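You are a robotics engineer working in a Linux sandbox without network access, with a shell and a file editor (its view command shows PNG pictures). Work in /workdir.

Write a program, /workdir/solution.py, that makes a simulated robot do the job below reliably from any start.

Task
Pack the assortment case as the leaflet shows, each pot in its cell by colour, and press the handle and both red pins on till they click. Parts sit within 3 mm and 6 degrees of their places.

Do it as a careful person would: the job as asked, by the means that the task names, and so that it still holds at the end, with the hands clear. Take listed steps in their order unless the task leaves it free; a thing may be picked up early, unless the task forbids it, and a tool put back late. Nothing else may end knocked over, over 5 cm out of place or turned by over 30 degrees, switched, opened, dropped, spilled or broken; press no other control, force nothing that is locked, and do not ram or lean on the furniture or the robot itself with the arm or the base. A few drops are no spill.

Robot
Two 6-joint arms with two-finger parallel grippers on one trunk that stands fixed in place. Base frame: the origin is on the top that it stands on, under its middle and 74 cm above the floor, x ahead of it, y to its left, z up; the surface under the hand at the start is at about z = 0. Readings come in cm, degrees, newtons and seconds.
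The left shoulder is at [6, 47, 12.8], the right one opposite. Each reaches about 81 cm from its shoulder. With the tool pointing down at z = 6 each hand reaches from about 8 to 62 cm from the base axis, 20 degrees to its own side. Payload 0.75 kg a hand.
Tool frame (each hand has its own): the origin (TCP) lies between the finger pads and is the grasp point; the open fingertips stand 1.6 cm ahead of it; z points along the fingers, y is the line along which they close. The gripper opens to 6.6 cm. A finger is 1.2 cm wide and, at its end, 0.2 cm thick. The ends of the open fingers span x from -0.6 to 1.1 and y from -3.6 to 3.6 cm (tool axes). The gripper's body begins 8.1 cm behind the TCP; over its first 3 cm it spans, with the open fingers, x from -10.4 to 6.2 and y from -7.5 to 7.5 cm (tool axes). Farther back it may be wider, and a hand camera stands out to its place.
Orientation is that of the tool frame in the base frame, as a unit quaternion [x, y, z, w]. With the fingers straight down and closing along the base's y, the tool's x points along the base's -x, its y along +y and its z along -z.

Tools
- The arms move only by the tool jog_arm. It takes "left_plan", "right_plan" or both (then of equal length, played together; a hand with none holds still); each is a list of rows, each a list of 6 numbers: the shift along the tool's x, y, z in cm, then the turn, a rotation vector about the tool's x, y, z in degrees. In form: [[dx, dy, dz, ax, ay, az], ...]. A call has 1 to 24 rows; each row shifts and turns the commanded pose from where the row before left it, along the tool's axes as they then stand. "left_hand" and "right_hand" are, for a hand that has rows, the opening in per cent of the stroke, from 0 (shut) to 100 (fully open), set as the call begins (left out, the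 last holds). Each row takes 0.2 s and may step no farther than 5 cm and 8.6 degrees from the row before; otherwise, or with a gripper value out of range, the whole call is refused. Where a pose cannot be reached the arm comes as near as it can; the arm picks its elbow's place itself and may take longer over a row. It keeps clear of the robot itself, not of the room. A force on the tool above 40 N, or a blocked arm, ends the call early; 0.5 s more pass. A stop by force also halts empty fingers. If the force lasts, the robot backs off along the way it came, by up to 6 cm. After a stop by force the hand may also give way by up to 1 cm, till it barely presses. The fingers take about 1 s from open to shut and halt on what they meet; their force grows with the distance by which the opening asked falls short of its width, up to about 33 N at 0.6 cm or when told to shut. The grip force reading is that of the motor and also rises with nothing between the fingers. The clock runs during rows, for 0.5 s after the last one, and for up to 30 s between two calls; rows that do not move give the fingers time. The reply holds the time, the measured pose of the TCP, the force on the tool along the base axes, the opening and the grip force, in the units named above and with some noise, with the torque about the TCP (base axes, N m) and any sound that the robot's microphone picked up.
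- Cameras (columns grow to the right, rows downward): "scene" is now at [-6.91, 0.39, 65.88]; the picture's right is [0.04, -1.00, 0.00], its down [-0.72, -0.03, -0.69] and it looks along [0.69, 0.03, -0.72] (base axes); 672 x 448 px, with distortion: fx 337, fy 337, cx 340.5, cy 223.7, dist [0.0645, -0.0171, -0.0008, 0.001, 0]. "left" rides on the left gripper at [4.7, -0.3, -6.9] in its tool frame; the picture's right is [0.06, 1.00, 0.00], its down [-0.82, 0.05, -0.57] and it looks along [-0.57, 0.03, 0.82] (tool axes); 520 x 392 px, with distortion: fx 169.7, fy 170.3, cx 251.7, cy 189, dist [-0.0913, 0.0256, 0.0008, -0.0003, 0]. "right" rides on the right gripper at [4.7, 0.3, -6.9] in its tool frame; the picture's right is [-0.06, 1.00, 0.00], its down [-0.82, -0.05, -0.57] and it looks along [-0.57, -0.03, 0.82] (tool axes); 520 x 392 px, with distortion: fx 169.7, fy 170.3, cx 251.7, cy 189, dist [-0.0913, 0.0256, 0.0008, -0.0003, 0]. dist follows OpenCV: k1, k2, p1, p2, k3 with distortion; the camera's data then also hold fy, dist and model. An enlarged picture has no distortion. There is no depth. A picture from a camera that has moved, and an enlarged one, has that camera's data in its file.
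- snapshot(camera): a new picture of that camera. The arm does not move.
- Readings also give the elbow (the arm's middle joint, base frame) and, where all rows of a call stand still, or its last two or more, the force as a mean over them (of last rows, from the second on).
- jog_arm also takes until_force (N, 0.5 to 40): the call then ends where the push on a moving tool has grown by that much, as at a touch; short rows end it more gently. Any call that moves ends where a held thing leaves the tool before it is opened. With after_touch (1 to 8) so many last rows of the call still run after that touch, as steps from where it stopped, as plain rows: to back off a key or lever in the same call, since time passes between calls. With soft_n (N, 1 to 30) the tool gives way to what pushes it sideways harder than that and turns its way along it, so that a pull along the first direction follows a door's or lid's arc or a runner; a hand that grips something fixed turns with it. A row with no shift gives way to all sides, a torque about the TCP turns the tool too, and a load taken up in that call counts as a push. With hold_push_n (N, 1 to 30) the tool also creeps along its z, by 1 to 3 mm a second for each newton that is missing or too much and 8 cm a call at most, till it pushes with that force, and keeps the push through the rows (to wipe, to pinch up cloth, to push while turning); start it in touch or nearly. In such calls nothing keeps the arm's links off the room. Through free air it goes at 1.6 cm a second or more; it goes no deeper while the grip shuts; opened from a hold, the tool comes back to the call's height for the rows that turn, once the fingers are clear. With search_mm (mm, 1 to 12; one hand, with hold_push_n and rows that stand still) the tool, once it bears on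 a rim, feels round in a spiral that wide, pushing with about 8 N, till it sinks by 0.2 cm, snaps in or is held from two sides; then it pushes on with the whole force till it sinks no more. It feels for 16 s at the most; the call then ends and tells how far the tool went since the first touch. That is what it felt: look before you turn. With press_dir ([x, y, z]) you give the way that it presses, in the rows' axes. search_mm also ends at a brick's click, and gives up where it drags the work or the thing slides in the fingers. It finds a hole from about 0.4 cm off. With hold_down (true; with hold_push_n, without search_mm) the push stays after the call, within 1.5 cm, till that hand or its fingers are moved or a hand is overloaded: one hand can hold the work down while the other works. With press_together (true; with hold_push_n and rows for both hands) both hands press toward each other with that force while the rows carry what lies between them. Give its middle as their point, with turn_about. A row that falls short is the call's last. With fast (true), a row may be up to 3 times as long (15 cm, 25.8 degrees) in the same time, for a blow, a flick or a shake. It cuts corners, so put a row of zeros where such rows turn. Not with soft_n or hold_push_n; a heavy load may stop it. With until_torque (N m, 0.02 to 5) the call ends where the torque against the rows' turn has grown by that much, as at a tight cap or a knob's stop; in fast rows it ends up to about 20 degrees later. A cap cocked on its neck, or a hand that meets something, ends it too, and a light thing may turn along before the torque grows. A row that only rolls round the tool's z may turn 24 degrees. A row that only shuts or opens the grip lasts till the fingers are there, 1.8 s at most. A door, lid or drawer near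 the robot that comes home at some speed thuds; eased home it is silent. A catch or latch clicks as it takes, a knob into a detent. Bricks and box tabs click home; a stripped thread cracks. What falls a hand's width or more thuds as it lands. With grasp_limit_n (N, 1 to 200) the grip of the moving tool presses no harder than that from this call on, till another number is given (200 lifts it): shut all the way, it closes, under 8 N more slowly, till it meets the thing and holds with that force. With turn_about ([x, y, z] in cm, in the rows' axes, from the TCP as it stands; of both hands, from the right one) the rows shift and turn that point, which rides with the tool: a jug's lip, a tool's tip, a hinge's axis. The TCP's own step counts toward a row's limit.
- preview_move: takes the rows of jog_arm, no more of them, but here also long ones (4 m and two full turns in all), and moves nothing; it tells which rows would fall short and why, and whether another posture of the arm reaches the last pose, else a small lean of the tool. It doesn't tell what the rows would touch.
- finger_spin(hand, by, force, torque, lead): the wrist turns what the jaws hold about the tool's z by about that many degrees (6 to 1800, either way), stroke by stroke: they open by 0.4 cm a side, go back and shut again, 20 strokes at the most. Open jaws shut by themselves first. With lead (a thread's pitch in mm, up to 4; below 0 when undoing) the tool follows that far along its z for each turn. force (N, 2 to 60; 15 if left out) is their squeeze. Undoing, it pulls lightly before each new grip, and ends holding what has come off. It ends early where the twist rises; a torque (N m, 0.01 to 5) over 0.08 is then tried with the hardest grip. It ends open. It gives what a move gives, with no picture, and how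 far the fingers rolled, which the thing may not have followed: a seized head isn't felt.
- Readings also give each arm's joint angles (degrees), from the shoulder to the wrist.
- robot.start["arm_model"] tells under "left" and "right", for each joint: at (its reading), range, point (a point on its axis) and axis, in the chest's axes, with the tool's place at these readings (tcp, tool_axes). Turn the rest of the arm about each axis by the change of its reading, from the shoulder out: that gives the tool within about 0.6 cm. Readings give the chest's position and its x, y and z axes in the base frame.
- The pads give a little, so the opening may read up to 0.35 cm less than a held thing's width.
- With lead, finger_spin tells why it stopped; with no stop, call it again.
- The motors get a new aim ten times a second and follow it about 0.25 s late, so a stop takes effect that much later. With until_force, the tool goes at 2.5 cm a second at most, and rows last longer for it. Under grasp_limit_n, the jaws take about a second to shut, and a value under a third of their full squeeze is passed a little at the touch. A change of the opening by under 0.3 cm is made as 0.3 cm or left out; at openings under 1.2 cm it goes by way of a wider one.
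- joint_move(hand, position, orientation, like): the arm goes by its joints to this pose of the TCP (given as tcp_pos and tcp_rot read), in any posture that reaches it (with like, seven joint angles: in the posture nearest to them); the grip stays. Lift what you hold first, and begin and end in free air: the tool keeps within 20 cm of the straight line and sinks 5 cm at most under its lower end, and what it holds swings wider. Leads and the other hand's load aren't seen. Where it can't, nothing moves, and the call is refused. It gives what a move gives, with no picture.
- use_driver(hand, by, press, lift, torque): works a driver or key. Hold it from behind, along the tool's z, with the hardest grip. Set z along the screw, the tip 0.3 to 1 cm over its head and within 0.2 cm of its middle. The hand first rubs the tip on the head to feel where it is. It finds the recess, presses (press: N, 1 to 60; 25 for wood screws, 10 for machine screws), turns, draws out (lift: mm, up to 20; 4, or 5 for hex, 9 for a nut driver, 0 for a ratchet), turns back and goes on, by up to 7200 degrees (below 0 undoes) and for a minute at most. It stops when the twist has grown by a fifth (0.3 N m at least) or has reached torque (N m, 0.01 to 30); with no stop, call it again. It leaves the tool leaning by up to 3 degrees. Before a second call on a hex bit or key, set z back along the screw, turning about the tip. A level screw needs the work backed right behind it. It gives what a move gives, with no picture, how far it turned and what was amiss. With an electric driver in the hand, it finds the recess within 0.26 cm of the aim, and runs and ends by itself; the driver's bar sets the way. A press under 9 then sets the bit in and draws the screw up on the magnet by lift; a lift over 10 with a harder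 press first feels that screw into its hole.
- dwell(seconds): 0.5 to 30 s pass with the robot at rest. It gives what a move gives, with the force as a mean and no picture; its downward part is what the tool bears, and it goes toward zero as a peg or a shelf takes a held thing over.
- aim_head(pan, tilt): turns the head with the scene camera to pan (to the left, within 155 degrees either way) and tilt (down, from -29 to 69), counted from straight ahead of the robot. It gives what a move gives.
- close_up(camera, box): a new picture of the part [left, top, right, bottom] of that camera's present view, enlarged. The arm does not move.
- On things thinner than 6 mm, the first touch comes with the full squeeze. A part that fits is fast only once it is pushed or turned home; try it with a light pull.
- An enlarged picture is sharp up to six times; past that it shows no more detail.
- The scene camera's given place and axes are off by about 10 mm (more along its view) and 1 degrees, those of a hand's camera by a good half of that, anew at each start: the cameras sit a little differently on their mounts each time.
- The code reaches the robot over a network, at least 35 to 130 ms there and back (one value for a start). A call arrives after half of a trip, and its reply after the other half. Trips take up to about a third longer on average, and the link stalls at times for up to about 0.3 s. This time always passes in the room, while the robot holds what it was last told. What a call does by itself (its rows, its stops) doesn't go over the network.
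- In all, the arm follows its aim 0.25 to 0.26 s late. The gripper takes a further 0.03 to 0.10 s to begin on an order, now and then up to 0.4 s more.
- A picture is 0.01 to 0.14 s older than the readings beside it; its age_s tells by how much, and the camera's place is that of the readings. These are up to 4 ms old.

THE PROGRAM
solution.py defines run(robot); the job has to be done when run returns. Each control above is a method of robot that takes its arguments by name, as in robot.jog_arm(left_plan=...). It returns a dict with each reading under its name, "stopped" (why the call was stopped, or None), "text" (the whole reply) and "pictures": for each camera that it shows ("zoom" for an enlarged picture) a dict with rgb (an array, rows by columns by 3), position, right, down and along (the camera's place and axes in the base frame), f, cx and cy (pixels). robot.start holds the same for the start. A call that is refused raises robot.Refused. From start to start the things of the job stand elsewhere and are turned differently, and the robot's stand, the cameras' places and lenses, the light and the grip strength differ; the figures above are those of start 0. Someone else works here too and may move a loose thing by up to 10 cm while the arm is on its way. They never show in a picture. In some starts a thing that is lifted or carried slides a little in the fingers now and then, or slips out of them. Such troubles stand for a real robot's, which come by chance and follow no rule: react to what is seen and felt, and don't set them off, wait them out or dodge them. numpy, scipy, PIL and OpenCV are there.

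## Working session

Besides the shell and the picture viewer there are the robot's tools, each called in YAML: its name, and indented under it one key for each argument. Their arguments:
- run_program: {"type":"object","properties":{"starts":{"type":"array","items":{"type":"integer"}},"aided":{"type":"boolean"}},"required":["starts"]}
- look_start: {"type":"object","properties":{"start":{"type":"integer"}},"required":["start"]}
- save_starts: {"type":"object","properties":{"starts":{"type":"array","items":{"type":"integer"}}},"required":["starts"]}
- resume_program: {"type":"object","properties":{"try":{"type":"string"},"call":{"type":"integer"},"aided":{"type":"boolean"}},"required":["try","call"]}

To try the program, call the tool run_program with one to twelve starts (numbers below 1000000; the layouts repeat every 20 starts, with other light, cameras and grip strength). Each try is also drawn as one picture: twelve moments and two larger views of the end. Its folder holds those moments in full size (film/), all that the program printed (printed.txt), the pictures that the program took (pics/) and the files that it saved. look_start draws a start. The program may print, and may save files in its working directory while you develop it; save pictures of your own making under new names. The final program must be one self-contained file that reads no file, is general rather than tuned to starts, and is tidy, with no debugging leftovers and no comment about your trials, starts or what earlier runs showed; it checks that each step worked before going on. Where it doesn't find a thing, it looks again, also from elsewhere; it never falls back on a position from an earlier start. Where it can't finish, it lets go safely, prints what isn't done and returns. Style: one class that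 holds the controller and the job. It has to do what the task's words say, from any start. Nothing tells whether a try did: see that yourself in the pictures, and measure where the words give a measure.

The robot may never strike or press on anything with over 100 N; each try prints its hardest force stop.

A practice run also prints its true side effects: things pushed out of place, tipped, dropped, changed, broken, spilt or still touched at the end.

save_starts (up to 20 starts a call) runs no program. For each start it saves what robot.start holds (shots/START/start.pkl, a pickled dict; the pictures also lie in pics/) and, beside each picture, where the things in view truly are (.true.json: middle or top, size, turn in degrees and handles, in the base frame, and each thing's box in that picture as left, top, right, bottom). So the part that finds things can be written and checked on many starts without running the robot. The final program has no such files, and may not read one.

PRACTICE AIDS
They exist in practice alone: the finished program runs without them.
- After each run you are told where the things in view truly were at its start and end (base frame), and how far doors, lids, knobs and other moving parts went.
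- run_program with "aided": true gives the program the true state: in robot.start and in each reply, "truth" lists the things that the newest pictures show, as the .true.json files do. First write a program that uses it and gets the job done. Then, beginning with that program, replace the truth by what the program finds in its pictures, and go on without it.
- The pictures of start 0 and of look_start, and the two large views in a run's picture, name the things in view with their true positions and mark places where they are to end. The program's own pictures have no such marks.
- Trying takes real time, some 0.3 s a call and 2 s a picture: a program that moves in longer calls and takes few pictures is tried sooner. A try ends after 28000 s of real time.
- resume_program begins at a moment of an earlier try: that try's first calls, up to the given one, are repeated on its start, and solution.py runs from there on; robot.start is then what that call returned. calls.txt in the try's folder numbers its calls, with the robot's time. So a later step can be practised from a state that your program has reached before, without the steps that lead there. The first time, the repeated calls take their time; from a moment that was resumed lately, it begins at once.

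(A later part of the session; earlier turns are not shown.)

```bash
cd /workdir && sed -n 1,420p solution.py
```

```text
"""Packs the assortment case: dividers, pots, handle, lid and locking pins.

Lengths are in cm.  Poses are 4x4 matrices in the kit frame, whose origin lies on the table
under the middle of the case, with x toward the leaflet, y to the left and z up.  The program
keeps a model of the kit and of both arms, and fits its edges to every picture that it takes.
"""
import itertools
import re
from collections import Counter, namedtuple

import cv2
import numpy as np
from scipy.linalg import block_diag
from scipy.spatial.transform import Rotation

X, Y, Z = np.eye(3)
HANDS = ("left", "right")
SIDES = (-1, 1)


def other(hand):
    return HANDS[hand == "left"]


def turn(vector):
    return cv2.Rodrigues(np.asarray(vector, float))[0]


def about(axis, degrees):
    return turn(np.asarray(axis, float) * np.radians(degrees))


def pose(position=(0, 0, 0), rotation=None):
    T = np.eye(4)
    T[:3, 3] = position
    if rotation is not None:
        T[:3, :3] = rotation
    return T


def inverse(T):
    return pose(-T[:3, :3].T @ T[:3, 3], T[:3, :3].T)


def carry(T, points):
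    return np.asarray(points, float) @ T[:3, :3].T + T[:3, 3]


def raised(T, height):
    return pose(height * Z) @ T


def backed(T, distance):
    """Tool poses drawn back from a grasp, as steeply as the gap between the fingers allows."""
    T = np.array(T)
    T[..., :3, 3] += distance * unit(Z - T[..., 2, 1, None] * T[..., :3, 1])
    return T


def nudge(twist):
    return pose(twist[:3], turn(twist[3:]))


def gap(A, B):
    """The shift and turn, in A's axes, that lead from pose A to pose B."""
    D = inverse(A) @ B
    return np.r_[D[:3, 3], Rotation.from_matrix(D[:3, :3]).as_rotvec()]


def apart(A, B):
    """How far two poses lie apart, in cm and in degrees."""
    twist = gap(A, B)
    return np.linalg.norm(twist[:3]), np.degrees(np.linalg.norm(twist[3:]))


def unit(v):
    v = np.asarray(v, float)
    return v / np.maximum(np.linalg.norm(v, axis=-1, keepdims=True), 1e-12)


def spread(shift, degrees):
    """A square root of a pose's covariance, from standard deviations along and about its axes."""
    return np.diag(np.r_[np.ones(3) * shift, np.radians(np.ones(3) * degrees)])


def widen(root, more):
    return np.linalg.cholesky(root @ root.T + more @ more.T)


def hinge(axis, angle, length):
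    """Poses that turn about y or z by the given angles and then step along the new z."""
    T = np.zeros(np.shape(angle) + (4, 4)) + np.eye(4)
    i, j = (2, 0) if axis == 1 else (0, 1)
    T[..., i, i] = T[..., j, j] = np.cos(angle)
    T[..., j, i], T[..., i, j] = np.sin(angle), -np.sin(angle)
    T[..., :3, 3] = length * T[..., :3, 2]
    return T


def tone(rgb):
    """Log colour as brightness, which counts for less, and two parts of hue."""
    return np.log(rgb + 12) @ np.float32([[0.14, 0.14, 0.14], [0.707, 0, -0.707], [-0.408, 0.816, -0.408]]).T


def box(xs, ys, zs, material, rounding=0.0):
    corners = list(itertools.product(sorted(xs), sorted(ys), sorted(zs)))
    return "block", np.array(corners, float), material, rounding


def rod(x, y, zs, radius, material, rounding=0.0):
    return "rod", np.array([x, y, *zs, radius], float), material, rounding


def wedge(first, second, side, material):
    """A block between two sections (z, least x, most x, inner y, outer y) of a finger."""
    corners = [(s[i], side * s[j], s[0]) for i in (1, 2) for j in (3, 4) for s in (first, second)]
    return "block", np.array(corners, float), material, 0.0


# Typical colours.  "blind" stands for surfaces whose outline or look is not known well.
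COLOURS = {
    "table": (174, 172, 158), "board": (178, 145, 104), "rack": (103, 78, 54),
    "case": (112, 112, 110), "hole": (26, 27, 27), "white": (228, 221, 204),
    "black": (48, 47, 44), "glass": (159, 167, 158), "jar": (153, 152, 139),
    "red": (188, 57, 48), "yellow": (218, 176, 45), "green": (52, 121, 78), "blue": (54, 101, 165),
    "blind": (60, 60, 60),
}
MATERIALS = list(COLOURS)
PALETTE = np.array(list(COLOURS.values()), float)
BLACK, WHITE, GLASS, JAR, BLIND = (MATERIALS.index(name) for name in ("black", "white", "glass", "jar", "blind"))
CAPS = ("red", "yellow", "green", "blue")
VIVID, DARK = ([MATERIALS.index(name) for name in names] for names in (CAPS, ("rack", "case", "hole", "black")))

# The arm.  Joints: waist, shoulder, elbow, forearm roll, wrist bend, tool roll.
JOINT_AXES = (2, 1, 1, 2, 1, 2)
JOINT_LIMITS = np.radians([(-150, -50, 20, -125, 18, -168), (150, 78, 155, 125, 121, 168)])
LAST_RESERVE = np.array([3, 3, 10, 3, 3, 3])  # degrees beyond these that serve once a part is in the hand
STIFFNESS = np.degrees([0.6, 4.6, 3.7, 0.3, 1.0, 0.15])   # N m per radian
FRICTION = np.radians([0.28, 0.2, 0.42, 0.12, 0.12, 0.27])  # how far a moving joint trails its command,
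GEAR_LOSS = np.radians([0, 0.06, 0, 0, 0, 0])              # and how much farther for each N m of load
DEAD_BAND = np.radians([0.05, 0.11, 0.08, 0.04, 0.03, 0.05])
# Unknowns of an arm's true pose: base, joint offsets, flex per N m, tool, and a part that is local.
ARM_DOUBT = np.r_[1.8, 1.8, 0.4, np.radians([0.5, 0.5, 1.5]), np.radians([1, 1, 1, 2.5, 2.5, 2.5]),
                  np.radians([0.001, 0.08, 0.12, 0.6, 0.6, 0.001]), 0.2, 0.2, 0.2, np.radians([0.5] * 3),
                  np.radians([0.1, 0.12, 0.12, 0.2, 0.2, 0.2])]
DOWN = np.diag([-1.0, 1.0, -1.0])
SHUT, FULL_OPENING = 0.06, 6.6
GAPE = 1.6    # how much wider than a part the fingers come down on it
DETOUR = 4.0  # what a change of grasp costs, next to awkward postures
PAD = np.array([0.27, 0.0, 0.8])  # the middle of the fingers' gripping faces, in the tool frame
FINGER = np.array([(1.5, -0.22, 0.78, 0.0, 0.17), (-2.0, -1.6, 1.4, 0.25, 1.8),
                   (-5.0, -3.0, 2.7, 0.35, 2.8), (-8.1, -2.9, 2.2, 0.0, 3.1)])
HAND_BODY = [box((-3, 6.2), (-7.5, 7.5), (-11.8, -8.1), "blind"), box((-10.4, -3), (-3, 3), (-14.5, -8.1), "blind"),
             box((-3.2, 3.2), (-3.2, 3.2), (-22, -11.8), "blind")]
STAND = [("block", box((-10.3, 10.3), (-4.3, 4.3), (0, 1), "")[1] @ about(Z, yaw), "black", 0.0) for yaw in range(0, 180, 45)]
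STAND += [rod(0, 0, (1, 4), 7.5, "blind"), rod(0, 0, (4, 18), 9.3, "blind")]

# The kit.  Long parts have their length along their own y, and every part has its foot at z = 0.
FLOOR, RIM, LUG, CELL, PIN_HOLE, PIN_FOOT = 1.3, 3.9, 3.35, 4.9, 11.4, 2.08
BOARD = [box((-7.2, 18.8), (-36, 36), (0, 0.9), "board"), box((14.9, 16.7), (15.25, 35.75), (0.9, 2), "rack"),
         box((0.4, 11.2), (19, 30), (0.9, 2), "rack"), box((-0.8, 16.4), (-32.9, -16.1), (0.9, 1.8), "rack"),
         box((-5.8, -3.6), (-28.75, -20.25), (0.9, 3), "rack")]
CASE = [box((-5.1, 5.1), (-10, 10), (0.9, FLOOR), "case")]
for s in SIDES:
    BOARD += [box((t * 3.9, t * 6.1), (s * 10.2, s * 11), (0.9, 1.5), "rack", 0.08) for t in SIDES]
    BOARD += [box((-6.1, -5.3), (s * 8.8, s * 10.2), (0.9, 1.5), "rack", 0.08),
              rod(-4.2, 24.5 + s * 3.6, (0.9, 1.5), 0.35, "rack")]
    CASE += [box((s * 5.2, s * 4.92), (-10.1, 10.1), (0.9, RIM), "case", 0.1),
             box((-5.2, 5.2), (s * 10.1, s * 9.82), (0.9, RIM), "case", 0.1),
             box((-1.3, 1.3), (s * 10.1, s * 12.5), (0.9, LUG), "case"),
             rod(0, s * PIN_HOLE, (LUG - 0.02, LUG + 0.005), 0.33, "hole")]
    CASE += [box((t * 0.3, t * 0.45), (s * 9.82, s * 9.42), (1, 3.6), "case") for t in SIDES]
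    CASE += [box((s * 4.92, s * 4.52), (y + t * 0.3, y + t * 0.45), (1, 3.6), "case")
             for t in SIDES for y in (-CELL, 0, CELL)]
ACROSS = about(Z, 90)
POCKETS = [pose((x, y, 1.1)) for x in (1.4, 7.8, 14.2) for y in (-18.3, -24.5, -30.7)]
CELLS = [pose((x, y, FLOOR)) for x in (2.48, -2.48) for y in (7.38, 2.45, -2.45, -7.38)]
# The leaflet, about the middle of its view from above: x runs up the sheet and z out of it.
LEAFLET = [box((-5, 25), (-11.3, 31.3), (-1, 0.3), "blind")]
LEAFLET_LEAN, LEAFLET_HEIGHT = about(Y, -62.5), 4.35
LEAFLET_DISCS = np.array([(x, y) for x in (1.55, -1.55) for y in (4.57, 1.52, -1.52, -4.57)])
# The next bench place, which the hands keep out of.
NEIGHBOUR = [box((-6.4, 15.6), (-110, -42.9), (0, 0.9), "board"), box((-6.4, 15.6), (-110, -44.8), (0.9, 3), "blind"),
             ("block", np.array([(x + z / 2, y, z) for x in (20, 22) for y in (-95, -47.5) for z in (0, 27)]), "blind", 0.0)]

# A grasp is "final" if the part can be fitted with it.  A part looks the same after any of its "turns"
# about z; "anchor" and "area" are the middle and size of the patch that has its colour; "homes" are its
# places in the racks, and "rests" the ways in which it lies about.
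Grasp = namedtuple("Grasp", "pose width cost final")
Kind = namedtuple("Kind", "solids colour anchor area turns grasps homes rests")
# A site is a pose in a named frame.  A route takes a part to a site, by way of a meeting of the hands or not.
Site = namedtuple("Site", "frame pose")
Route = namedtuple("Route", "cost hand grasp pick meeting site final")
Step = namedtuple("Step", "title kind site fit")


def grasps(closing, points, pitches, width, final=False):
    """Tool poses on a part: the pads at each point, closing along one of its axes, pitched about that line."""
    square = ACROSS @ DOWN if closing is X else DOWN if closing is Y else np.column_stack([-Y, Z, -X])
    return [Grasp(pose(point, about(closing, pitch) @ square @ about(Z, flip)) @ pose(-PAD), width,
                  0.1 * abs(point[1]), final) for point in points for pitch in pitches for flip in (0, 180)]


def divider(length, notches, solid, notched, offsets, homes):
    ends = [-length / 2] + [y + s * 0.24 for y in notches for s in SIDES] + [length / 2]
    solids = [box((-0.15, 0.15), (ends[0], ends[-1]), solid, "white")]
    solids += [box((-0.15, 0.15), ys, notched, "white") for ys in zip(ends[::2], ends[1::2])]
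    holds = grasps(X, [(0, y, 1.95) for y in offsets], range(-36, 37, 12), 0.3, final=True)
    holds += grasps(Z, [(0.62, s * y, 1.2) for s in SIDES for y in (length / 2 - 1.8, length / 7)], [0], 2.4)
    holds += grasps(X, [(0, length / 2 - 1.5, 0.7)], (120, 150, 180, 210, 240, 270), 0.3)
    return Kind(solids, "white", 1.2 * Z, length, 2, holds, homes, [pose(0.15 * Z, about(Y, 90)), pose()])


def pot(colour):
    solids = [rod(0, 0, (3.68, 5), 1.645, colour, 0.08), rod(0, 0, (0, 3.68), 1.54, "jar")]
    holds = grasps(X, [4.35 * Z], range(0, 41, 10), 3.3, final=True) + grasps(X, [4.35 * Z], (50, 60), 3.3)
    holds += grasps(X, [1.9 * Z], (75, 90, 105, 120), 3.15) + grasps(X, [0.9 * Z], (90, 125, 160), 3.15)
    holds += grasps(X, [4.35 * Z], (80, 105), 3.3) + grasps(Z, [(0.3, 0, 2.5)], [0], 5)
    rests = [pose(), pose(1.55 * Z, about(Y, 88)), pose(1.55 * Z, about(Y, 78)), pose(5 * Z, DOWN)]
    return Kind(solids, colour, 4.35 * Z, 6, 24, holds, POCKETS, rests)


def handle_solids(z):
    legs = [rod(0, s * 3.6, (z, z + 2.2), 0.78, "black") for s in SIDES]
    return legs + [box((-0.8, 0.8), (-4.5, 4.5), (z + 2.2, z + 3.6), "black", 0.25)]


def handle():
    holds = grasps(X, [2.9 * Z], range(0, 31, 10), 1.6, final=True) + grasps(X, [(0, 3.4, 2.2)], (180, 200, 220), 1.6)
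    for s in SIDES:
        holds += grasps(Z, [(0.3, s * 3.6, 1.8)], (0, s * 15, s * 30), 3.6)
        holds += grasps(Y, [(0, s * 3.6, 1)], (70, 90, 110, 130, 155), 1.56)
    rests = [pose(), pose(0.8 * Z, about(Y, 90)), pose(1.5 * Z, about(Y, 115)), pose(3.6 * Z, DOWN)]
    return Kind(handle_solids(0), "black", 2.5 * Z, 22, 2, holds, [pose((-4.2, 24.5, 0.9))], rests)


def lid(with_handle):
    solids = [box((-5.55, 5.55), (-10.45, 10.45), (0, 3.6), "glass", 0.1)]
    solids += [box((-1.3, 1.3), (s * 10.45, s * 12.5), (0, 0.5), "glass") for s in SIDES]
    if with_handle:
        holds = grasps(X, [6.5 * Z], range(0, 31, 10), 1.6, final=True)
        return Kind(solids + handle_solids(3.6), "black", 6.1 * Z, 22, 2, holds, [], [pose()])
    solids += [rod(0, s * 3.6, (3.6, 4.5), 0.4, "case", 0.06) for s in SIDES]
    return Kind(solids, "case", np.array([0, 3.6, 4.1]), 0.9, 2, [], [pose((12.8, 0, 0.9))], [pose()])


def pin():
    solids = [rod(0, 0, (2.35, 6.4), 0.6, "red", 0.15), rod(0, 0, (1.9, 2.35), 0.75, "red"),
              rod(0, 0, (0, 1.9), 0.3, "red")]
    holds = grasps(X, [5.8 * Z], range(0, 41, 10), 1.2, final=True)
    holds += grasps(X, [(0, -0.3, 3.1), (0, -0.3, 4.2)], (90, 105, 120), 1.2) + grasps(X, [(0, -0.3, 0.6)], (90, 115), 0.6)
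    return Kind(solids, "red", 3.8 * Z, 6, 24, holds, [pose((-4.7, y, 1.2)) for y in (-21.7, -27.3)],
                [pose(0.7 * Z, about(Y, 90)), pose()])


KINDS = {
    "long divider": divider(19.5, (-CELL, 0, CELL), (0, 1.2), (1.2, 2.4), (0, 2.45), [pose((15.8, 25.5, 1.1))]),
    "short divider": divider(9.7, (0,), (1.2, 2.4), (0, 1.2), (2, 3),
                             [pose((5.8, y, 1.1), ACROSS) for y in (20.5, 24.5, 28.5)]),
    **{f"{colour} pot": pot(colour) for colour in CAPS}, "pin": pin(),
    "handle": handle(), "lid": lid(False), "lid with handle": lid(True),
}


class Trouble(Exception):
    """A step did not go as it should."""


class Packer:
    """The controller of both arms, and the packing job."""

    def __init__(self, robot):
        self.robot, self.random = robot, np.random.default_rng(0)
        self.frames, self.shapes, self.doubt, self.parts, self.lenses = {}, {}, {}, {}, {}
        self.shoulder, self.lengths, self.q, self.opening = {}, {}, {}, {}
        self.errors = {hand: np.zeros(30) for hand in HANDS}
        self.error_doubt = {hand: np.diag(ARM_DOUBT ** 2) for hand in HANDS}
        self.last_seen = {hand: np.zeros(6) for hand in HANDS}
        self.lag = {hand: np.tile([0.0, 0.55, 1.0], (6, 1)) for hand in HANDS}
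        self.lag_doubt = {hand: np.array([np.diag([2 * band, 0.2, 0.25]) ** 2 for band in DEAD_BAND]) for hand in HANDS}
        self.held, self.grasp, self.as_taken, self.clicked = dict.fromkeys(HANDS), {}, {}, False
        self.kit, self.seated, self.lost_at, self.setbacks = Counter(), {}, np.zeros(3), {hand: [] for hand in HANDS}
        self.place("base", pose())
        self.place("table", pose(), None, [box((-100, 100), (-200, 200), (-5, 0), "table")])
        self.place("head post", pose(), "base", [rod(-2.5, 0, (0, 3), 5.5, "blind"), rod(-5, 0, (3, 40), 3, "blind")])
        for hand in HANDS:
            self.build_arm(hand)
        self.note(robot.start)
        self.command = {hand: self.resting_command(hand) for hand in HANDS}
        self.in_step, self.steady = dict.fromkeys(HANDS, False), dict.fromkeys(HANDS, False)
        for camera, view in robot.start["pictures"].items():
            self.lenses[camera] = view["f"], np.array([view["cx"], view["cy"]]), np.array(view["rgb"].shape[1::-1])
        self.mount = {hand: inverse(self.where(hand)) @ self.camera_pose(robot.start["pictures"][hand]) for hand in HANDS}
        for hand in HANDS:
            self.place(f"{hand} camera", self.mount[hand], hand, [box((-1, 1), (-1, 1), (-2, 0.2), "blind")])

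    def build_arm(self, hand):
        model = self.robot.start["arm_model"][hand]
        points = np.array([model["point"][k] for k in (1, 3, 5)] + [model["tcp"]])
        upper, fore, tool = np.linalg.norm(np.diff(points, axis=0), axis=1)
        self.lengths[hand] = 0, upper, fore, 0, 0, tool
        self.shoulder[hand] = points[0] + self.robot.start["chest position"][2] * Z
        self.place(f"{hand} stand", pose(), "base", STAND)
        self.place(f"{hand} upper arm", pose(), None, [rod(-2, 0, (-upper, 3), 6, "blind")])
        self.place(f"{hand} forearm", pose(), None, [rod(0, 0, (-fore, 2), 3.8, "blind")])
        self.place(hand, pose(), None, HAND_BODY)
        for side in SIDES:
            self.place(f"{hand} finger {side}", pose(), hand, [
                wedge(FINGER[0], FINGER[1], side, "black"),
                wedge((-1.7, -1.5, 1.4, 0.15, 2.0), (-3.8, -2.6, 2.2, 0.3, 3.6), side, "blind"),
                wedge((-3.8, -2.6, 2.2, 0.3, 3.6), (-8.1, -3.0, 2.4, 0.3, 3.8), side, "blind")])

    # ------------------------------------------------------------------ kinematics

    def chain(self, hand, q):
        """The frame after each joint, in the base frame, for one row or many rows of joint angles."""
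        frames = [pose(self.shoulder[hand])]
        for joint, (axis, length) in enumerate(zip(JOINT_AXES, self.lengths[hand])):
            frames.append(frames[-1] @ hinge(axis, q[..., joint], length))
        return frames[1:]

    def solve(self, hand, T):
        """The joint angles, elbow up and wrist bent forward, for tool poses in the base frame."""
        _, upper, fore, _, _, tool = self.lengths[hand]
        x, y, z = np.moveaxis(T[..., :3, 3] - tool * T[..., :3, 2] - self.shoulder[hand], -1, 0)
        bend = np.arccos(np.clip((x * x + y * y + z * z - upper ** 2 - fore ** 2) / (2 * upper * fore), -1, 1))
        lean = np.arctan2(np.hypot(x, y), z) - np.arctan2(fore * np.sin(bend), upper + fore * np.cos(bend))
        W = np.swapaxes(hinge(2, np.arctan2(y, x), 0) @ hinge(1, lean + bend, 0), -1, -2) @ T
        return np.stack([np.arctan2(y, x), lean, bend, np.arctan2(W[..., 1, 2], W[..., 0, 2]),
                         np.arccos(np.clip(W[..., 2, 2], -1, 1)), np.arctan2(W[..., 2, 1], -W[..., 2, 0])], -1)

    def torques(self, hand, q, force=None):
        """The joint torques that carry the arm's weight or, given a force, make the pads exert it."""
        frames = self.chain(hand, q)
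        elbow, wrist, tool = (frames[k][..., :3, 3] for k in (1, 2, 5))
        loads = [(2, elbow, 8.3 * Z), (3, wrist, 6.4 * Z), (6, (wrist + tool) / 2, 8.3 * Z)]
        if force is not None:
            loads = [(6, tool + frames[5][..., :3, :3] @ PAD, force)]
        result = np.zeros(np.shape(q))
        for joint, pivot in enumerate([self.shoulder[hand]] * 2 + [elbow] + [wrist] * 3):
            for carriers, point, push in loads:
                if joint < carriers:
                    moment = np.cross(point - pivot, push) / 100
                    result[..., joint] += (moment * frames[joint][..., :3, JOINT_AXES[joint]]).sum(-1)
        return result

    def nearness(self, hand, q):
        """How much of the error seen in the hand's last picture still holds at other joint angles."""
        return np.exp(-np.linalg.norm(q - self.last_seen[hand], axis=-1, keepdims=True) / 0.8)

    def joint_error(self, hand, q, errors):
        return errors[6:12] + errors[12:18] * self.torques(hand, q) + errors[24:] * self.nearness(hand, q)

    def true_chain(self, hand, q, errors=None):
        """Where the elbow, wrist and tool truly are in the kit frame when the joints read q."""
        errors = self.errors[hand] if errors is None else errors
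        base = self.where("base") @ nudge(errors[:6])
        frames = self.chain(hand, q + self.joint_error(hand, q, errors))
        return base @ frames[1], base @ frames[2], base @ frames[5] @ nudge(errors[18:24])

    def joints_for(self, hand, T):
        """The joint readings at which the tool truly has the given poses."""
        errors = self.errors[hand]
        base = self.where("base") @ nudge(errors[:6])
        q = true = self.solve(hand, inverse(base) @ np.asarray(T) @ inverse(nudge(errors[18:24])))
        for _ in range(2):
            q = true - self.joint_error(hand, q, errors)
        return q

    def expect(self, hand):
        """How the tool's pose depends on the arm's unknowns, and the covariance that they give it."""
        q, errors, doubt = self.q[hand], self.errors[hand], self.error_doubt[hand]
        fade = np.r_[np.ones(24), np.full(6, self.nearness(hand, q)[0])]
        errors *= fade
        doubt *= np.outer(fade, fade)
        doubt += np.diag((1 - fade ** 2) * ARM_DOUBT ** 2)
        self.last_seen[hand], T = q, self.where(hand)
        slopes = np.array([gap(T, self.true_chain(hand, q, errors + 1e-5 * e)[2]) for e in np.eye(30)]).T / 1e-5
        return slopes, slopes @ doubt @ slopes.T + spread(0.01, 0.03) ** 2

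    def learn(self, hand, slopes, before, after, twist):
        """Kalman update of the arm's unknowns from a picture that moved the tool by a twist."""
        gain = self.error_doubt[hand] @ slopes.T @ np.linalg.inv(before)
        self.errors[hand] += gain @ twist
        self.error_doubt[hand] -= gain @ (before - after) @ gain.T
        self.draw_arm(hand)

    def draw_arm(self, hand):
        self.place(f"{hand} stand", nudge(self.errors[hand][:6]) @ pose(self.shoulder[hand] * (1, 1, 0)), "base")
        for name, T in zip((f"{hand} upper arm", f"{hand} forearm", hand), self.true_chain(hand, self.q[hand])):
            self.place(name, T)
        for side in SIDES:
            self.place(f"{hand} finger {side}", pose(side * self.opening[hand] / 2 * Y), hand)

    # ------------------------------------------------------------------ motion

    def ask(self, control, **arguments):
        """Calls a control of the robot, and listens for a click meanwhile."""
        reply = getattr(self.robot, control)(**arguments)
        self.clicked |= bool(re.search(r"heard:.*(snap|click)", reply.get("text", "")))
        return reply

    def note(self, reply):
        """Takes in the readings of a reply."""
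        self.reply = reply
        for hand in HANDS:
            T = pose(reply[f"{hand}_tcp_pos"], Rotation.from_quat(reply[f"{hand}_tcp_rot"]).as_matrix())
            self.q[hand], self.opening[hand] = self.solve(hand, T), reply[f"{hand}_grip_width"]
            self.draw_arm(hand)

    def lag_terms(self, hand, q, way):
        """A joint trails its command by a constant, by its sag under load and by its friction."""
        load = self.torques(hand, q)
        return np.stack([np.ones(np.shape(q)), load / STIFFNESS, way * (FRICTION + GEAR_LOSS * np.abs(load))], -1)

    def send(self, hand, commands, **options):
        """Plays rows of commanded joint angles.  Returns whether they all ran in full."""
        poses = [self.command[hand]]
        for T in self.chain(hand, np.array(commands))[5]:
            start, (far, angle) = poses[-1], apart(poses[-1], T)
```

```bash
cd /workdir && sed -n 420,800p solution.py
```

```text
            start, (far, angle) = poses[-1], apart(poses[-1], T)
            count = int(max(far / 4.8, angle / 8.4)) + 1
            poses += [start @ nudge(gap(start, T) * (k + 1) / count) for k in range(count)]
        rows = [(gap(A, B) * np.r_[1, 1, 1, np.degrees([1, 1, 1])]).tolist() for A, B in zip(poses, poses[1:])]
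        for first in range(0, len(rows), 24):
            self.note(self.ask("jog_arm", **{f"{hand}_plan": rows[first:first + 24]}, **options))
            done = not self.reply["stopped"] and "out of reach" not in self.reply["text"]
            if not done:
                break
        self.command[hand] = poses[-1] if done else self.resting_command(hand)
        self.in_step[hand] &= done
        for name in [self.held[either] for either in HANDS if self.held[either] and self.opening[either] <= SHUT]:
            self.lose(name, "has slipped out")
        return done

    def resting_command(self, hand):
        q = self.q[hand]
        return self.chain(hand, q + (self.lag_terms(hand, q, np.zeros(6)) * self.lag[hand]).sum(-1))[5]

    def get_in_step(self, hand):
        """Gives the arm an absolute command, so that later rows start from a known one."""
        T = self.resting_command(hand)
        base_rotation = Rotation.from_matrix(T[:3, :3]).as_quat()
        try:
            self.note(self.ask("joint_move", hand=hand, position=T[:3, 3].tolist(), orientation=base_rotation.tolist(),
                               like=list(self.reply[f"{hand}_joint angles"])))
            self.command[hand], self.in_step[hand] = T, True
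        except self.robot.Refused:
            pass

    def follow(self, hand, path, free=True, **options):
        """Leads the joints along a path, ahead by their lag, which is learnt from moves in free air."""
        path = np.vstack([path, path[-1]])
        held, way, ways = self.q[hand], np.zeros(6), []
        for q in path:
            moves = np.abs(q - held) > DEAD_BAND
            way, held = np.where(moves, np.sign(q - held), way), np.where(moves, q, held)
            ways.append(way)
        terms = self.lag_terms(hand, path, np.array(ways))
        commands = path + (terms * self.lag[hand]).sum(-1)
        travel = np.minimum(np.linalg.norm(path[-1] - self.q[hand]), 1)
        done = self.send(hand, commands, **options)
        for joint in np.flatnonzero(way) if done and free else ():
            doubt, term = self.lag_doubt[hand][joint], terms[-1, joint]
            doubt[0, 0] += DEAD_BAND[joint] ** 2 * (0.25 + travel)
            gain = doubt @ term / (term @ doubt @ term + np.radians(0.12) ** 2)
            self.lag[hand][joint] += gain * np.clip(path[-1, joint] - self.q[hand][joint], -0.02, 0.02)
            doubt -= np.outer(gain, term @ doubt)
        return done

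    @staticmethod
    def eased(steps):
        """Shares of a way, in about that many rows, that start and end gently."""
        t = np.linspace(0, 1, int(steps * 1.5) + 3)[1:]
        return t * t * (3 - 2 * t)

    def glide(self, hand, T, pace=1.0, **options):
        """Moves the tool in a straight line, at about pace cm a row."""
        start = self.where(hand)
        far, angle = apart(start, T)
        poses = [start @ nudge(gap(start, T) * share) for share in self.eased(max(far, angle / 3) / pace)]
        return self.follow(hand, self.joints_for(hand, poses), **options)

    def settle(self, hand, T, points, tolerance):
        """Brings some points of the tool to within a tolerance of their places, across; the last bit by the wrist."""
        def error(here):
            shifts = carry(T, points) - carry(here, points)
            return np.r_[shifts[:, :2].ravel(), 0.2 * shifts[:, 2].mean(), 2 * gap(here, T)[3:]]

        lag, distances = self.lag[hand].copy(), []
        for _ in range(5):
            distances.append(np.linalg.norm((carry(T, points) - carry(self.where(hand), points)).mean(0)))
            if len(distances) > 2 and distances[-1] > max(0.55, 0.7 * distances[-2]):
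                self.lag[hand] = lag
                raise Trouble(f"something holds up the {hand} hand")
            now, goal = error(self.where(hand)), self.joints_for(hand, T)
            across = np.hypot(*now[:-4].reshape(-1, 2).T).max()
            near = abs(now[-4]) < 0.2 * 0.3 and np.linalg.norm(now[-3:]) < 2 * np.radians(1.5)
            if near and across < tolerance:
                return
            if near and across < 0.3:
                wrist = np.eye(6)[3:]
                slopes = [(now - error(self.true_chain(hand, self.q[hand] + 1e-4 * e)[2])) / 1e-4 for e in wrist]
                goal = self.q[hand] + np.linalg.lstsq(np.transpose(slopes), now, None)[0] @ wrist
            self.follow(hand, [goal])
            tolerance *= 1.15

    def bear_down(self, hand, q, newtons):
        """Makes the pads push straight down at about the joint angles q."""
        ahead = self.torques(hand, q, -newtons * Z) / STIFFNESS
        return self.follow(hand, [q + ahead * share for share in (0.7, 0.85, 1, 1)], free=False)

    def relax(self, hand):
        """Takes the strain off the arm where it stands."""
        for _ in range(2):
            self.follow(hand, [self.q[hand]], free=False)

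    def grip(self, hand, opening):
        share = float(np.clip(opening / FULL_OPENING, 0, 1))
        self.note(self.ask("jog_arm", **{f"{hand}_plan": [[0.0] * 6], f"{hand}_hand": 100 * share}))

    # ------------------------------------------------------------------ the world model

    def place(self, name, T, parent=None, solids=None):
        """Puts a named frame at a pose in its parent, and gives it a shape if solids are named."""
        self.frames[name] = (parent, T)
        if solids is not None:
            self.shapes[name] = self.prepare(solids)

    def where(self, name):
        parent, T = self.frames[name]
        return T if parent is None else self.where(parent) @ T

    def rides_on(self, name, frame):
        return name is not None and (name == frame or self.rides_on(self.frames[name][0], frame))

    @staticmethod
    def prepare(solids):
        """Works out the faces of blocks and rods and a dense set of points along their edges."""
        solids = sorted(solids, key=lambda solid: solid[0])
        planes, rods, edges, hull = [], [], [], []

        def add(points, along, first, second, length):
            n = len(points)
            stretch = len(edges) * 32 + (np.arange(n) * np.ceil(length / 4) // n)
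            if material != "blind" and length < 100:
                parts = [np.broadcast_to(v, (n, 3)) for v in (points, along, first, second)]
                edges.append(np.column_stack(parts + [np.full(n, rounding), np.full(n, index),
                                                      stretch, np.full(n, length / n)]))

        for index, (kind, size, material, rounding) in enumerate(solids):
            if kind == "block":
                cube, faces = size.reshape(2, 2, 2, 3), {}
                for axis, side in itertools.product(range(3), range(2)):
                    a, b, c, d = np.take(cube, side, axis).reshape(4, 3)
                    normal, middle = unit(np.cross(d - a, c - b)), (a + b + c + d) / 4
                    normal = normal * np.sign(normal @ (middle - size.mean(0)))
                    faces[axis, side] = np.r_[normal, normal @ middle]
                planes.append(list(faces.values()))
                for (i, j), s, t in itertools.product(((0, 1), (0, 2), (1, 2)), range(2), range(2)):
                    a, b = np.take(np.take(cube, t, j), s, i)
                    length = np.linalg.norm(b - a)
                    n = int(min(length, 100) / 0.08) + 1
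                    points = a + np.outer((np.arange(n) + 0.5) / n, b - a)
                    add(points, unit(b - a), faces[i, s][:3], faces[j, t][:3], length)
                hull += list(size)
            else:
                x, y, low, high, radius = size
                rods.append(np.r_[size, material == "blind"])
                n = int(radius * 20) + 4
                for (z, side), quarter in itertools.product(((low, -1), (high, 1)), range(4)):
                    angle = (quarter + np.arange(n) / n) * np.pi / 2
                    out = np.column_stack([np.cos(angle), np.sin(angle), 0 * angle])
                    add([x, y, z] + radius * out, np.cross(Z, out), side * Z, out, radius * np.pi / 2)
                hull += list(box((x - radius, x + radius), (y - radius, y + radius), (low, high), "")[1])
        middle, half = (np.max(hull, 0) + np.min(hull, 0)) / 2, np.ptp(hull, axis=0) / 2
        return {"solids": solids, "planes": np.array(planes, np.float32).reshape(-1, 6, 4),
                "rods": np.array(rods).reshape(-1, 6), "edges": np.vstack(edges + [np.zeros((0, 16))]),
                "materials": np.array([MATERIALS.index(solid[2]) for solid in solids]),
                "middle": middle, "half": half, "radius": np.linalg.norm(hull - middle, axis=1).max()}

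    @staticmethod
    def pierce(shape, eye, rays):
        """Where rays enter each solid of a shape: distances (inf for a miss) and face normals."""
        rays = np.where(np.abs(rays) < 1e-9, 1e-9, rays)
        planes, rods = shape["planes"], shape["rods"]
        slope = planes[:, :, :3] @ rays.T.astype(np.float32)
        slope[slope == 0] = 1e-9
        cross = (planes[:, :, 3] - planes[:, :, :3] @ eye.astype(np.float32))[:, :, None] / slope
        entries = np.where(slope < 0, cross, -np.inf)
        enter, leave = entries.max(1), np.where(slope > 0, cross, np.inf).min(1)
        normals = np.take_along_axis(planes[:, :, :3], entries.argmax(1)[:, :, None], 1)
        offset = eye[:2] - rods[:, :2]
        a, b = (rays[:, :2] ** 2).sum(1), offset @ rays[:, :2].T
        room = b * b - a * ((offset ** 2).sum(1) - rods[:, 4] ** 2)[:, None]
        root = np.sqrt(np.maximum(room, 0))
        caps = (rods[:, 2:4, None] - eye[2]) / rays[:, 2]
        wall = (-b - root) / a
        radial = (offset[:, None] + wall[:, :, None] * rays[:, :2]) / rods[:, 4, None, None]
        radial = np.concatenate([radial, 0 * wall[:, :, None]], 2)
        facing = np.where((wall > caps.min(1))[:, :, None], radial, -np.sign(rays[:, 2:]) * Z)
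        enter = np.vstack([enter, np.maximum(wall, caps.min(1))])
        leave = np.vstack([leave, np.minimum((-b + root) / a, caps.max(1))])
        return np.where((enter < leave) & (enter > 0), enter, np.inf), np.vstack([normals, facing])

    def render(self, picture, pixels):
        """Casts rays through pixels: the solid each meets, its material and colour, the way to any glass and to it."""
        C, n = self.where(picture["frame"]), len(pixels)
        rays = self.rays(picture, pixels)
        depth, tint = np.full(n, np.inf), np.full(n, np.inf)
        solid, material, up = np.full(n, -1), np.full(n, BLIND), np.zeros(n)
        for number, (name, shape) in enumerate(self.shapes.items()):
            T = self.where(name)
            toward = carry(T, shape["middle"]) - C[:3, 3]
            near = np.flatnonzero(toward @ toward - np.maximum(rays @ toward, 0) ** 2 < shape["radius"] ** 2)
            if not len(near):
                continue
            reach, normals = self.pierce(shape, carry(inverse(T), C[:3, 3]), rays[near] @ T[:3, :3])
            clear = shape["materials"] == GLASS
            tint[near] = np.minimum(tint[near], reach[clear].min(0, initial=np.inf))
            reach[clear] = np.inf
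            first, column = reach.argmin(0), np.arange(len(near))
            closer = reach[first, column] < depth[near]
            hit, first, column = near[closer], first[closer], column[closer]
            depth[hit], solid[hit] = reach[first, column], number * 1000 + first
            material[hit], up[hit] = shape["materials"][first], normals[first, column] @ T[2, :3]
        colour = PALETTE[material] * (0.6 + 0.4 * np.maximum(up, 0))[:, None]
        tinted = tint < depth
        colour[tinted] = 0.65 * colour[tinted] + 0.35 * PALETTE[GLASS]
        return solid, material, colour, tint, depth

    # ------------------------------------------------------------------ fitting the model to pictures

    def project(self, picture, points):
        p = carry(inverse(self.where(picture["frame"])), points)
        return p[..., :2] / np.maximum(p[..., 2:], 1e-3) * picture["f"] + picture["centre"]

    def rays(self, picture, pixels):
        flat = (np.atleast_2d(pixels) - picture["centre"]) / picture["f"]
        return unit(np.column_stack([flat, np.ones(len(flat))])) @ self.where(picture["frame"])[:3, :3].T

    def outline(self, name, eye):
        """Edge points of a shape that face the eye: place, direction, rounding, solid, stretch and spacing."""
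        shape, T = self.shapes[name], self.where(name)
        eye, E = carry(inverse(T), eye), shape["edges"]
        view = unit(E[:, :3] - eye)
        first, second = (E[:, 6:9] * view).sum(1) < 0, (E[:, 9:12] * view).sum(1) < 0
        corner, rim = E[:, 6:9] + E[:, 9:12], unit(np.cross(E[:, 3:6], view))
        out = np.where((first & second)[:, None], unit(corner), rim * np.sign((rim * corner).sum(1))[:, None])
        rows = [np.column_stack([E[:, :3] + E[:, 12:13] * (out - corner), E[:, 3:6], E[:, 12:]])[first | second]]
        for k, (x, y, low, high, radius, blind) in enumerate(shape["rods"]):
            distance, n = np.hypot(eye[0] - x, eye[1] - y), int((high - low) / 0.08)
            for side in (-1, 1) if distance > radius and n and not blind else ():
                angle = np.arctan2(eye[1] - y, eye[0] - x) + side * np.arccos(radius / distance)
                row = [x + radius * np.cos(angle), y + radius * np.sin(angle), low, 0, 0, 1, 0,
                       len(shape["planes"]) + k, -4 * k - 2 + side, 0.08]
                rows.append(row + np.outer(np.arange(n) + 0.5, np.eye(10)[2] * (high - low) / n))
        rows = np.vstack(rows)
        return carry(T, rows[:, :3]), rows[:, 3:6] @ T[:3, :3].T, rows[:, 6], rows[:, 7].astype(int), rows[:, 8], rows[:, 9]

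    def probes(self, picture, names):
        """The model's edge points that the picture should show, with the colour step across each."""
        C, size = self.where(picture["frame"]), np.array(picture["rgb"].shape[1::-1])
        found = [np.zeros((0, 11))]
        for name in names:
            number = list(self.shapes).index(name)
            points, along, rounding, solid, stretch, spacing = self.outline(name, C[:3, 3])
            pixels, depth = self.project(picture, points), (points - C[:3, 3]) @ C[:3, 2]
            run = (self.project(picture, points + 0.01 * along) - pixels) * 100
            _, which, counts = np.unique(stretch, return_inverse=True, return_counts=True)
            covered = np.linalg.norm(run, axis=1) * spacing
            pitch = np.clip(covered * counts[which] / 7, 2 if name in self.parts else 4, 7)
            keep = np.arange(len(points)) * 0.618034 % 1 < covered / pitch
            keep &= ((pixels > 4) & (pixels < size - 5)).all(1) & (depth > 2)
            material = self.shapes[name]["materials"][solid]
            aside = 1.2 + 0.5 * rounding * picture["f"] / np.maximum(depth, 2)
            found.append(np.column_stack([points, pixels, unit(run) @ [[0, 1], [-1, 0]], number * 1000 + solid,
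                                          number * 1e6 + stretch, material, aside])[keep])
        F = np.vstack(found)
        pixels, normals, own = F[:, 3:5], F[:, 5:7], F[:, 7].astype(int)
        solid, material, colour, tint, depth = (v.reshape(2, len(F), *v.shape[1:]) for v in self.render(
            picture, np.vstack([pixels - F[:, 10:] * normals, pixels + F[:, 10:] * normals])))
        tinted = tint < depth
        steps, vivid, jar = self.colour_steps(material, colour), np.isin(F[:, 9], VIVID), F[:, 9] == JAR
        steps[:, jar] = np.outer(np.isin(material[0], DARK) * 1.0 - np.isin(material[1], DARK), (0.18, 0, 0))[jar]
        seen = np.where(F[:, 9] == GLASS, tinted[0] != tinted[1], (solid == own).any(0))
        seen &= (material != BLIND).all(0) & (np.linalg.norm(steps, axis=2) > 0.1).any(0)
        seen &= ~vivid | (material[0] != material[1]) & (material != BLACK).all(0)
        firm = ~jar & ~tinted.all(0) & ((material[0] != material[1]) | tinted.any(0))
        return {"points": F[seen, :3], "pixels": pixels[seen], "normals": normals[seen], "steps": steps[:, seen],
                "solid": own[seen], "stretch": F[seen, 8], "firm": firm[seen], "play": 0.028 + 0.014 * vivid[seen]}

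    @staticmethod
    def colour_steps(material, colour):
        """Two guesses at the step across edges: as drawn, and just the part that holds in any light."""
        tones = tone(PALETTE[material])
        plain, grey = tones[1] - tones[0], np.linalg.norm(tones[..., 1:], axis=2) < 0.15
        sure = np.column_stack([grey.all(0)] + 2 * [grey.any(0) & np.isin(material, VIVID).any(0)])
        return np.array([tone(colour[1]) - tone(colour[0]), plain * sure])

    @staticmethod
    def edge_hits(picture, probes, reach):
        """The best few picture edges across each probe: their offsets in pixels and their worth."""
        normals, expected = probes["normals"], probes["steps"]
        half = int(reach.max()) + 4
        line = probes["pixels"][:, None] + np.arange(-half, half + 1)[:, None] * normals[:, None]
        along = (normals @ [[0, 1], [-1, 0]])[:, None]
        profile = sum(cv2.remap(picture["rgb"], (line + k * along).astype(np.float32), None, cv2.INTER_LINEAR,
                                borderMode=cv2.BORDER_REPLICATE) for k in (-1.5, 0, 1.5)) / 3
        profile = cv2.GaussianBlur(profile, (5, 1), 0.8)
        sharp = np.linalg.norm(profile[:, 3:-1] - profile[:, 1:-3], axis=2)
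        step = tone(profile[:, 5:-1]) - tone(profile[:, 1:-5])
        agree = np.maximum((step * unit(expected)[:, :, None]).sum(3), 0)
        enough = np.clip(0.5 * np.linalg.norm(expected, axis=2, keepdims=True), 0.05, 0.28)
        worth = (agree / (np.linalg.norm(step, axis=2) + 1e-6) * np.minimum(agree / enough, 1)).max(0) ** 2
        before, peak, after = sharp[:, :-2], sharp[:, 1:-1], sharp[:, 2:]
        offsets = np.arange(3 - half, half - 2) + np.clip(
            (after - before) / np.maximum(2 * (2 * peak - before - after), 1e-6), -0.5, 0.5)
        worth *= (peak >= before) & (peak > after) & (np.abs(offsets) < reach[:, None])
        best = np.argsort(-worth, 1)[:, :4]
        return np.take_along_axis(offsets, best, 1), np.take_along_axis(worth, best, 1)

    def sensitivity(self, picture, probes, free):
        """How far each probe moves across its edge, in pixels, per twist of each free frame."""
        C, points, normals = self.where(picture["frame"]), probes["points"], probes["normals"]
        p = carry(inverse(C), points)
        slope = np.column_stack([normals, -(normals * p[:, :2]).sum(1) / p[:, 2]]) * picture["f"] / p[:, 2:]
        slope, columns = slope @ C[:3, :3].T, []
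        for frame in free:
            T = self.where(frame)
            moves = np.array([self.rides_on(name, frame) for name in self.shapes], float)
            sign = moves[probes["solid"] // 1000] - self.rides_on(picture["frame"], frame)
            local = slope @ T[:3, :3] * sign[:, None]
            columns += [local, np.cross(carry(inverse(T), points), local)]
        return np.hstack(columns), picture["f"] / p[:, 2]

    def fit(self, pictures, names, free):
        """Moves the free frames till the edges of the named shapes lie on those in the pictures.

        free maps each frame to a square root of its pose's covariance.  Returns these roots as they
        are afterwards, and for each shape how many of its edge points matched, out of how many, and a score.
        """
        starts = {frame: self.frames[frame][1] for frame in free}
        root = block_diag(*free.values())
        state, identity = np.zeros(root.shape[1]), np.eye(root.shape[1])
        information, result = identity, {name: np.zeros(3) for name in names}
        tries = int(np.clip(80 * np.linalg.norm(root), 24, 90))
        for looseness, count in ((1.0, tries), (0.15, 4), (0.0, 1)):
            rows = []
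            for picture in pictures:
                probes = self.probes(picture, [name for name in names if name != picture.get("skip")])
                if len(probes["solid"]):
                    J, scale = self.sensitivity(picture, probes, free)
                    A, blur = J @ root, np.hypot(0.8, probes["play"] * scale)
                    reach = np.minimum(3 * looseness * np.linalg.norm(A, axis=1), 70) + 2 + 2 * blur
                    _, stretch, counts = np.unique(probes["stretch"], return_inverse=True, return_counts=True)
                    share = 1 / (1 + counts[stretch] * (0.15 + (0.02 * scale) ** 2))
                    rows.append((A, *self.edge_hits(picture, probes, reach), share, blur,
                                 probes["solid"] // 1000, probes["firm"]))
            if not rows:
                break
            A, offsets, worth, share, blur, owner, firm = (np.concatenate(column) for column in zip(*rows))
            sway = np.linalg.norm(A, axis=1) * looseness
            guesses = self.random.normal(size=(count, len(state))) * looseness
            guesses[0] = 0
            for heat in (0.5, 0.35, 0.25, 0.17, 0.11, 0.07, 0.04, 0.02, 0, 0):
                width = np.hypot(blur, heat * sway)
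                miss = offsets - (guesses @ A.T)[:, :, None]
                belief = worth * np.exp(-0.5 * (miss / width[:, None]) ** 2)
                total = belief.sum(2) + 1e-9
                weight = total / (total + 0.15) * share * (blur / width) ** 2 / 0.4
                matrices = identity + (A.T * weight[:, None]) @ A
                pull = (weight * (belief * miss).sum(2) / total) @ A - state - guesses
                guesses = guesses + np.linalg.solve(matrices, pull[:, :, None])[:, :, 0]
            scores = (np.log1p(total / 0.15) - 0.7) * np.sqrt(share)
            best = np.argmax(scores.sum(1) - 0.5 * ((state + guesses) ** 2).sum(1))
            state, information = state + guesses[best], matrices[best]
            for frame, twist in zip(free, (root @ state).reshape(-1, 6)):
                self.frames[frame] = (self.frames[frame][0], starts[frame] @ nudge(twist))
            for name in names:
                own = owner == list(self.shapes).index(name)
                result[name] = np.array([(total[best, own & firm] > 0.2).sum(), (own & firm).sum(), scores[best, own].sum()])
        after = root @ np.linalg.cholesky(np.linalg.inv(information))
        roots = {frame: np.linalg.qr(after[6 * k:6 * k + 6].T, "r").T for k, frame in enumerate(free)}
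        return roots, result

    # ------------------------------------------------------------------ looking

    @staticmethod
    def camera_pose(view):
        axes = Rotation.from_matrix(np.array([view["right"], view["down"], view["along"]]).T)
        return pose(view["position"], axes.as_matrix())

    def picture(self, camera, point=None, width=20.0):
        """A new picture without distortion; given a point, an enlarged one of that width around it."""
        frame, (f, centre, size) = f"{camera} camera", self.lenses[camera]
        if point is None:
            view = self.ask("snapshot", camera=camera)["pictures"][camera]
        else:
            p = carry(inverse(self.where(frame)), point)
            half = size * np.clip(f * width / max(p[2], 1) / size[0], 1 / 6, 1) / 2
```

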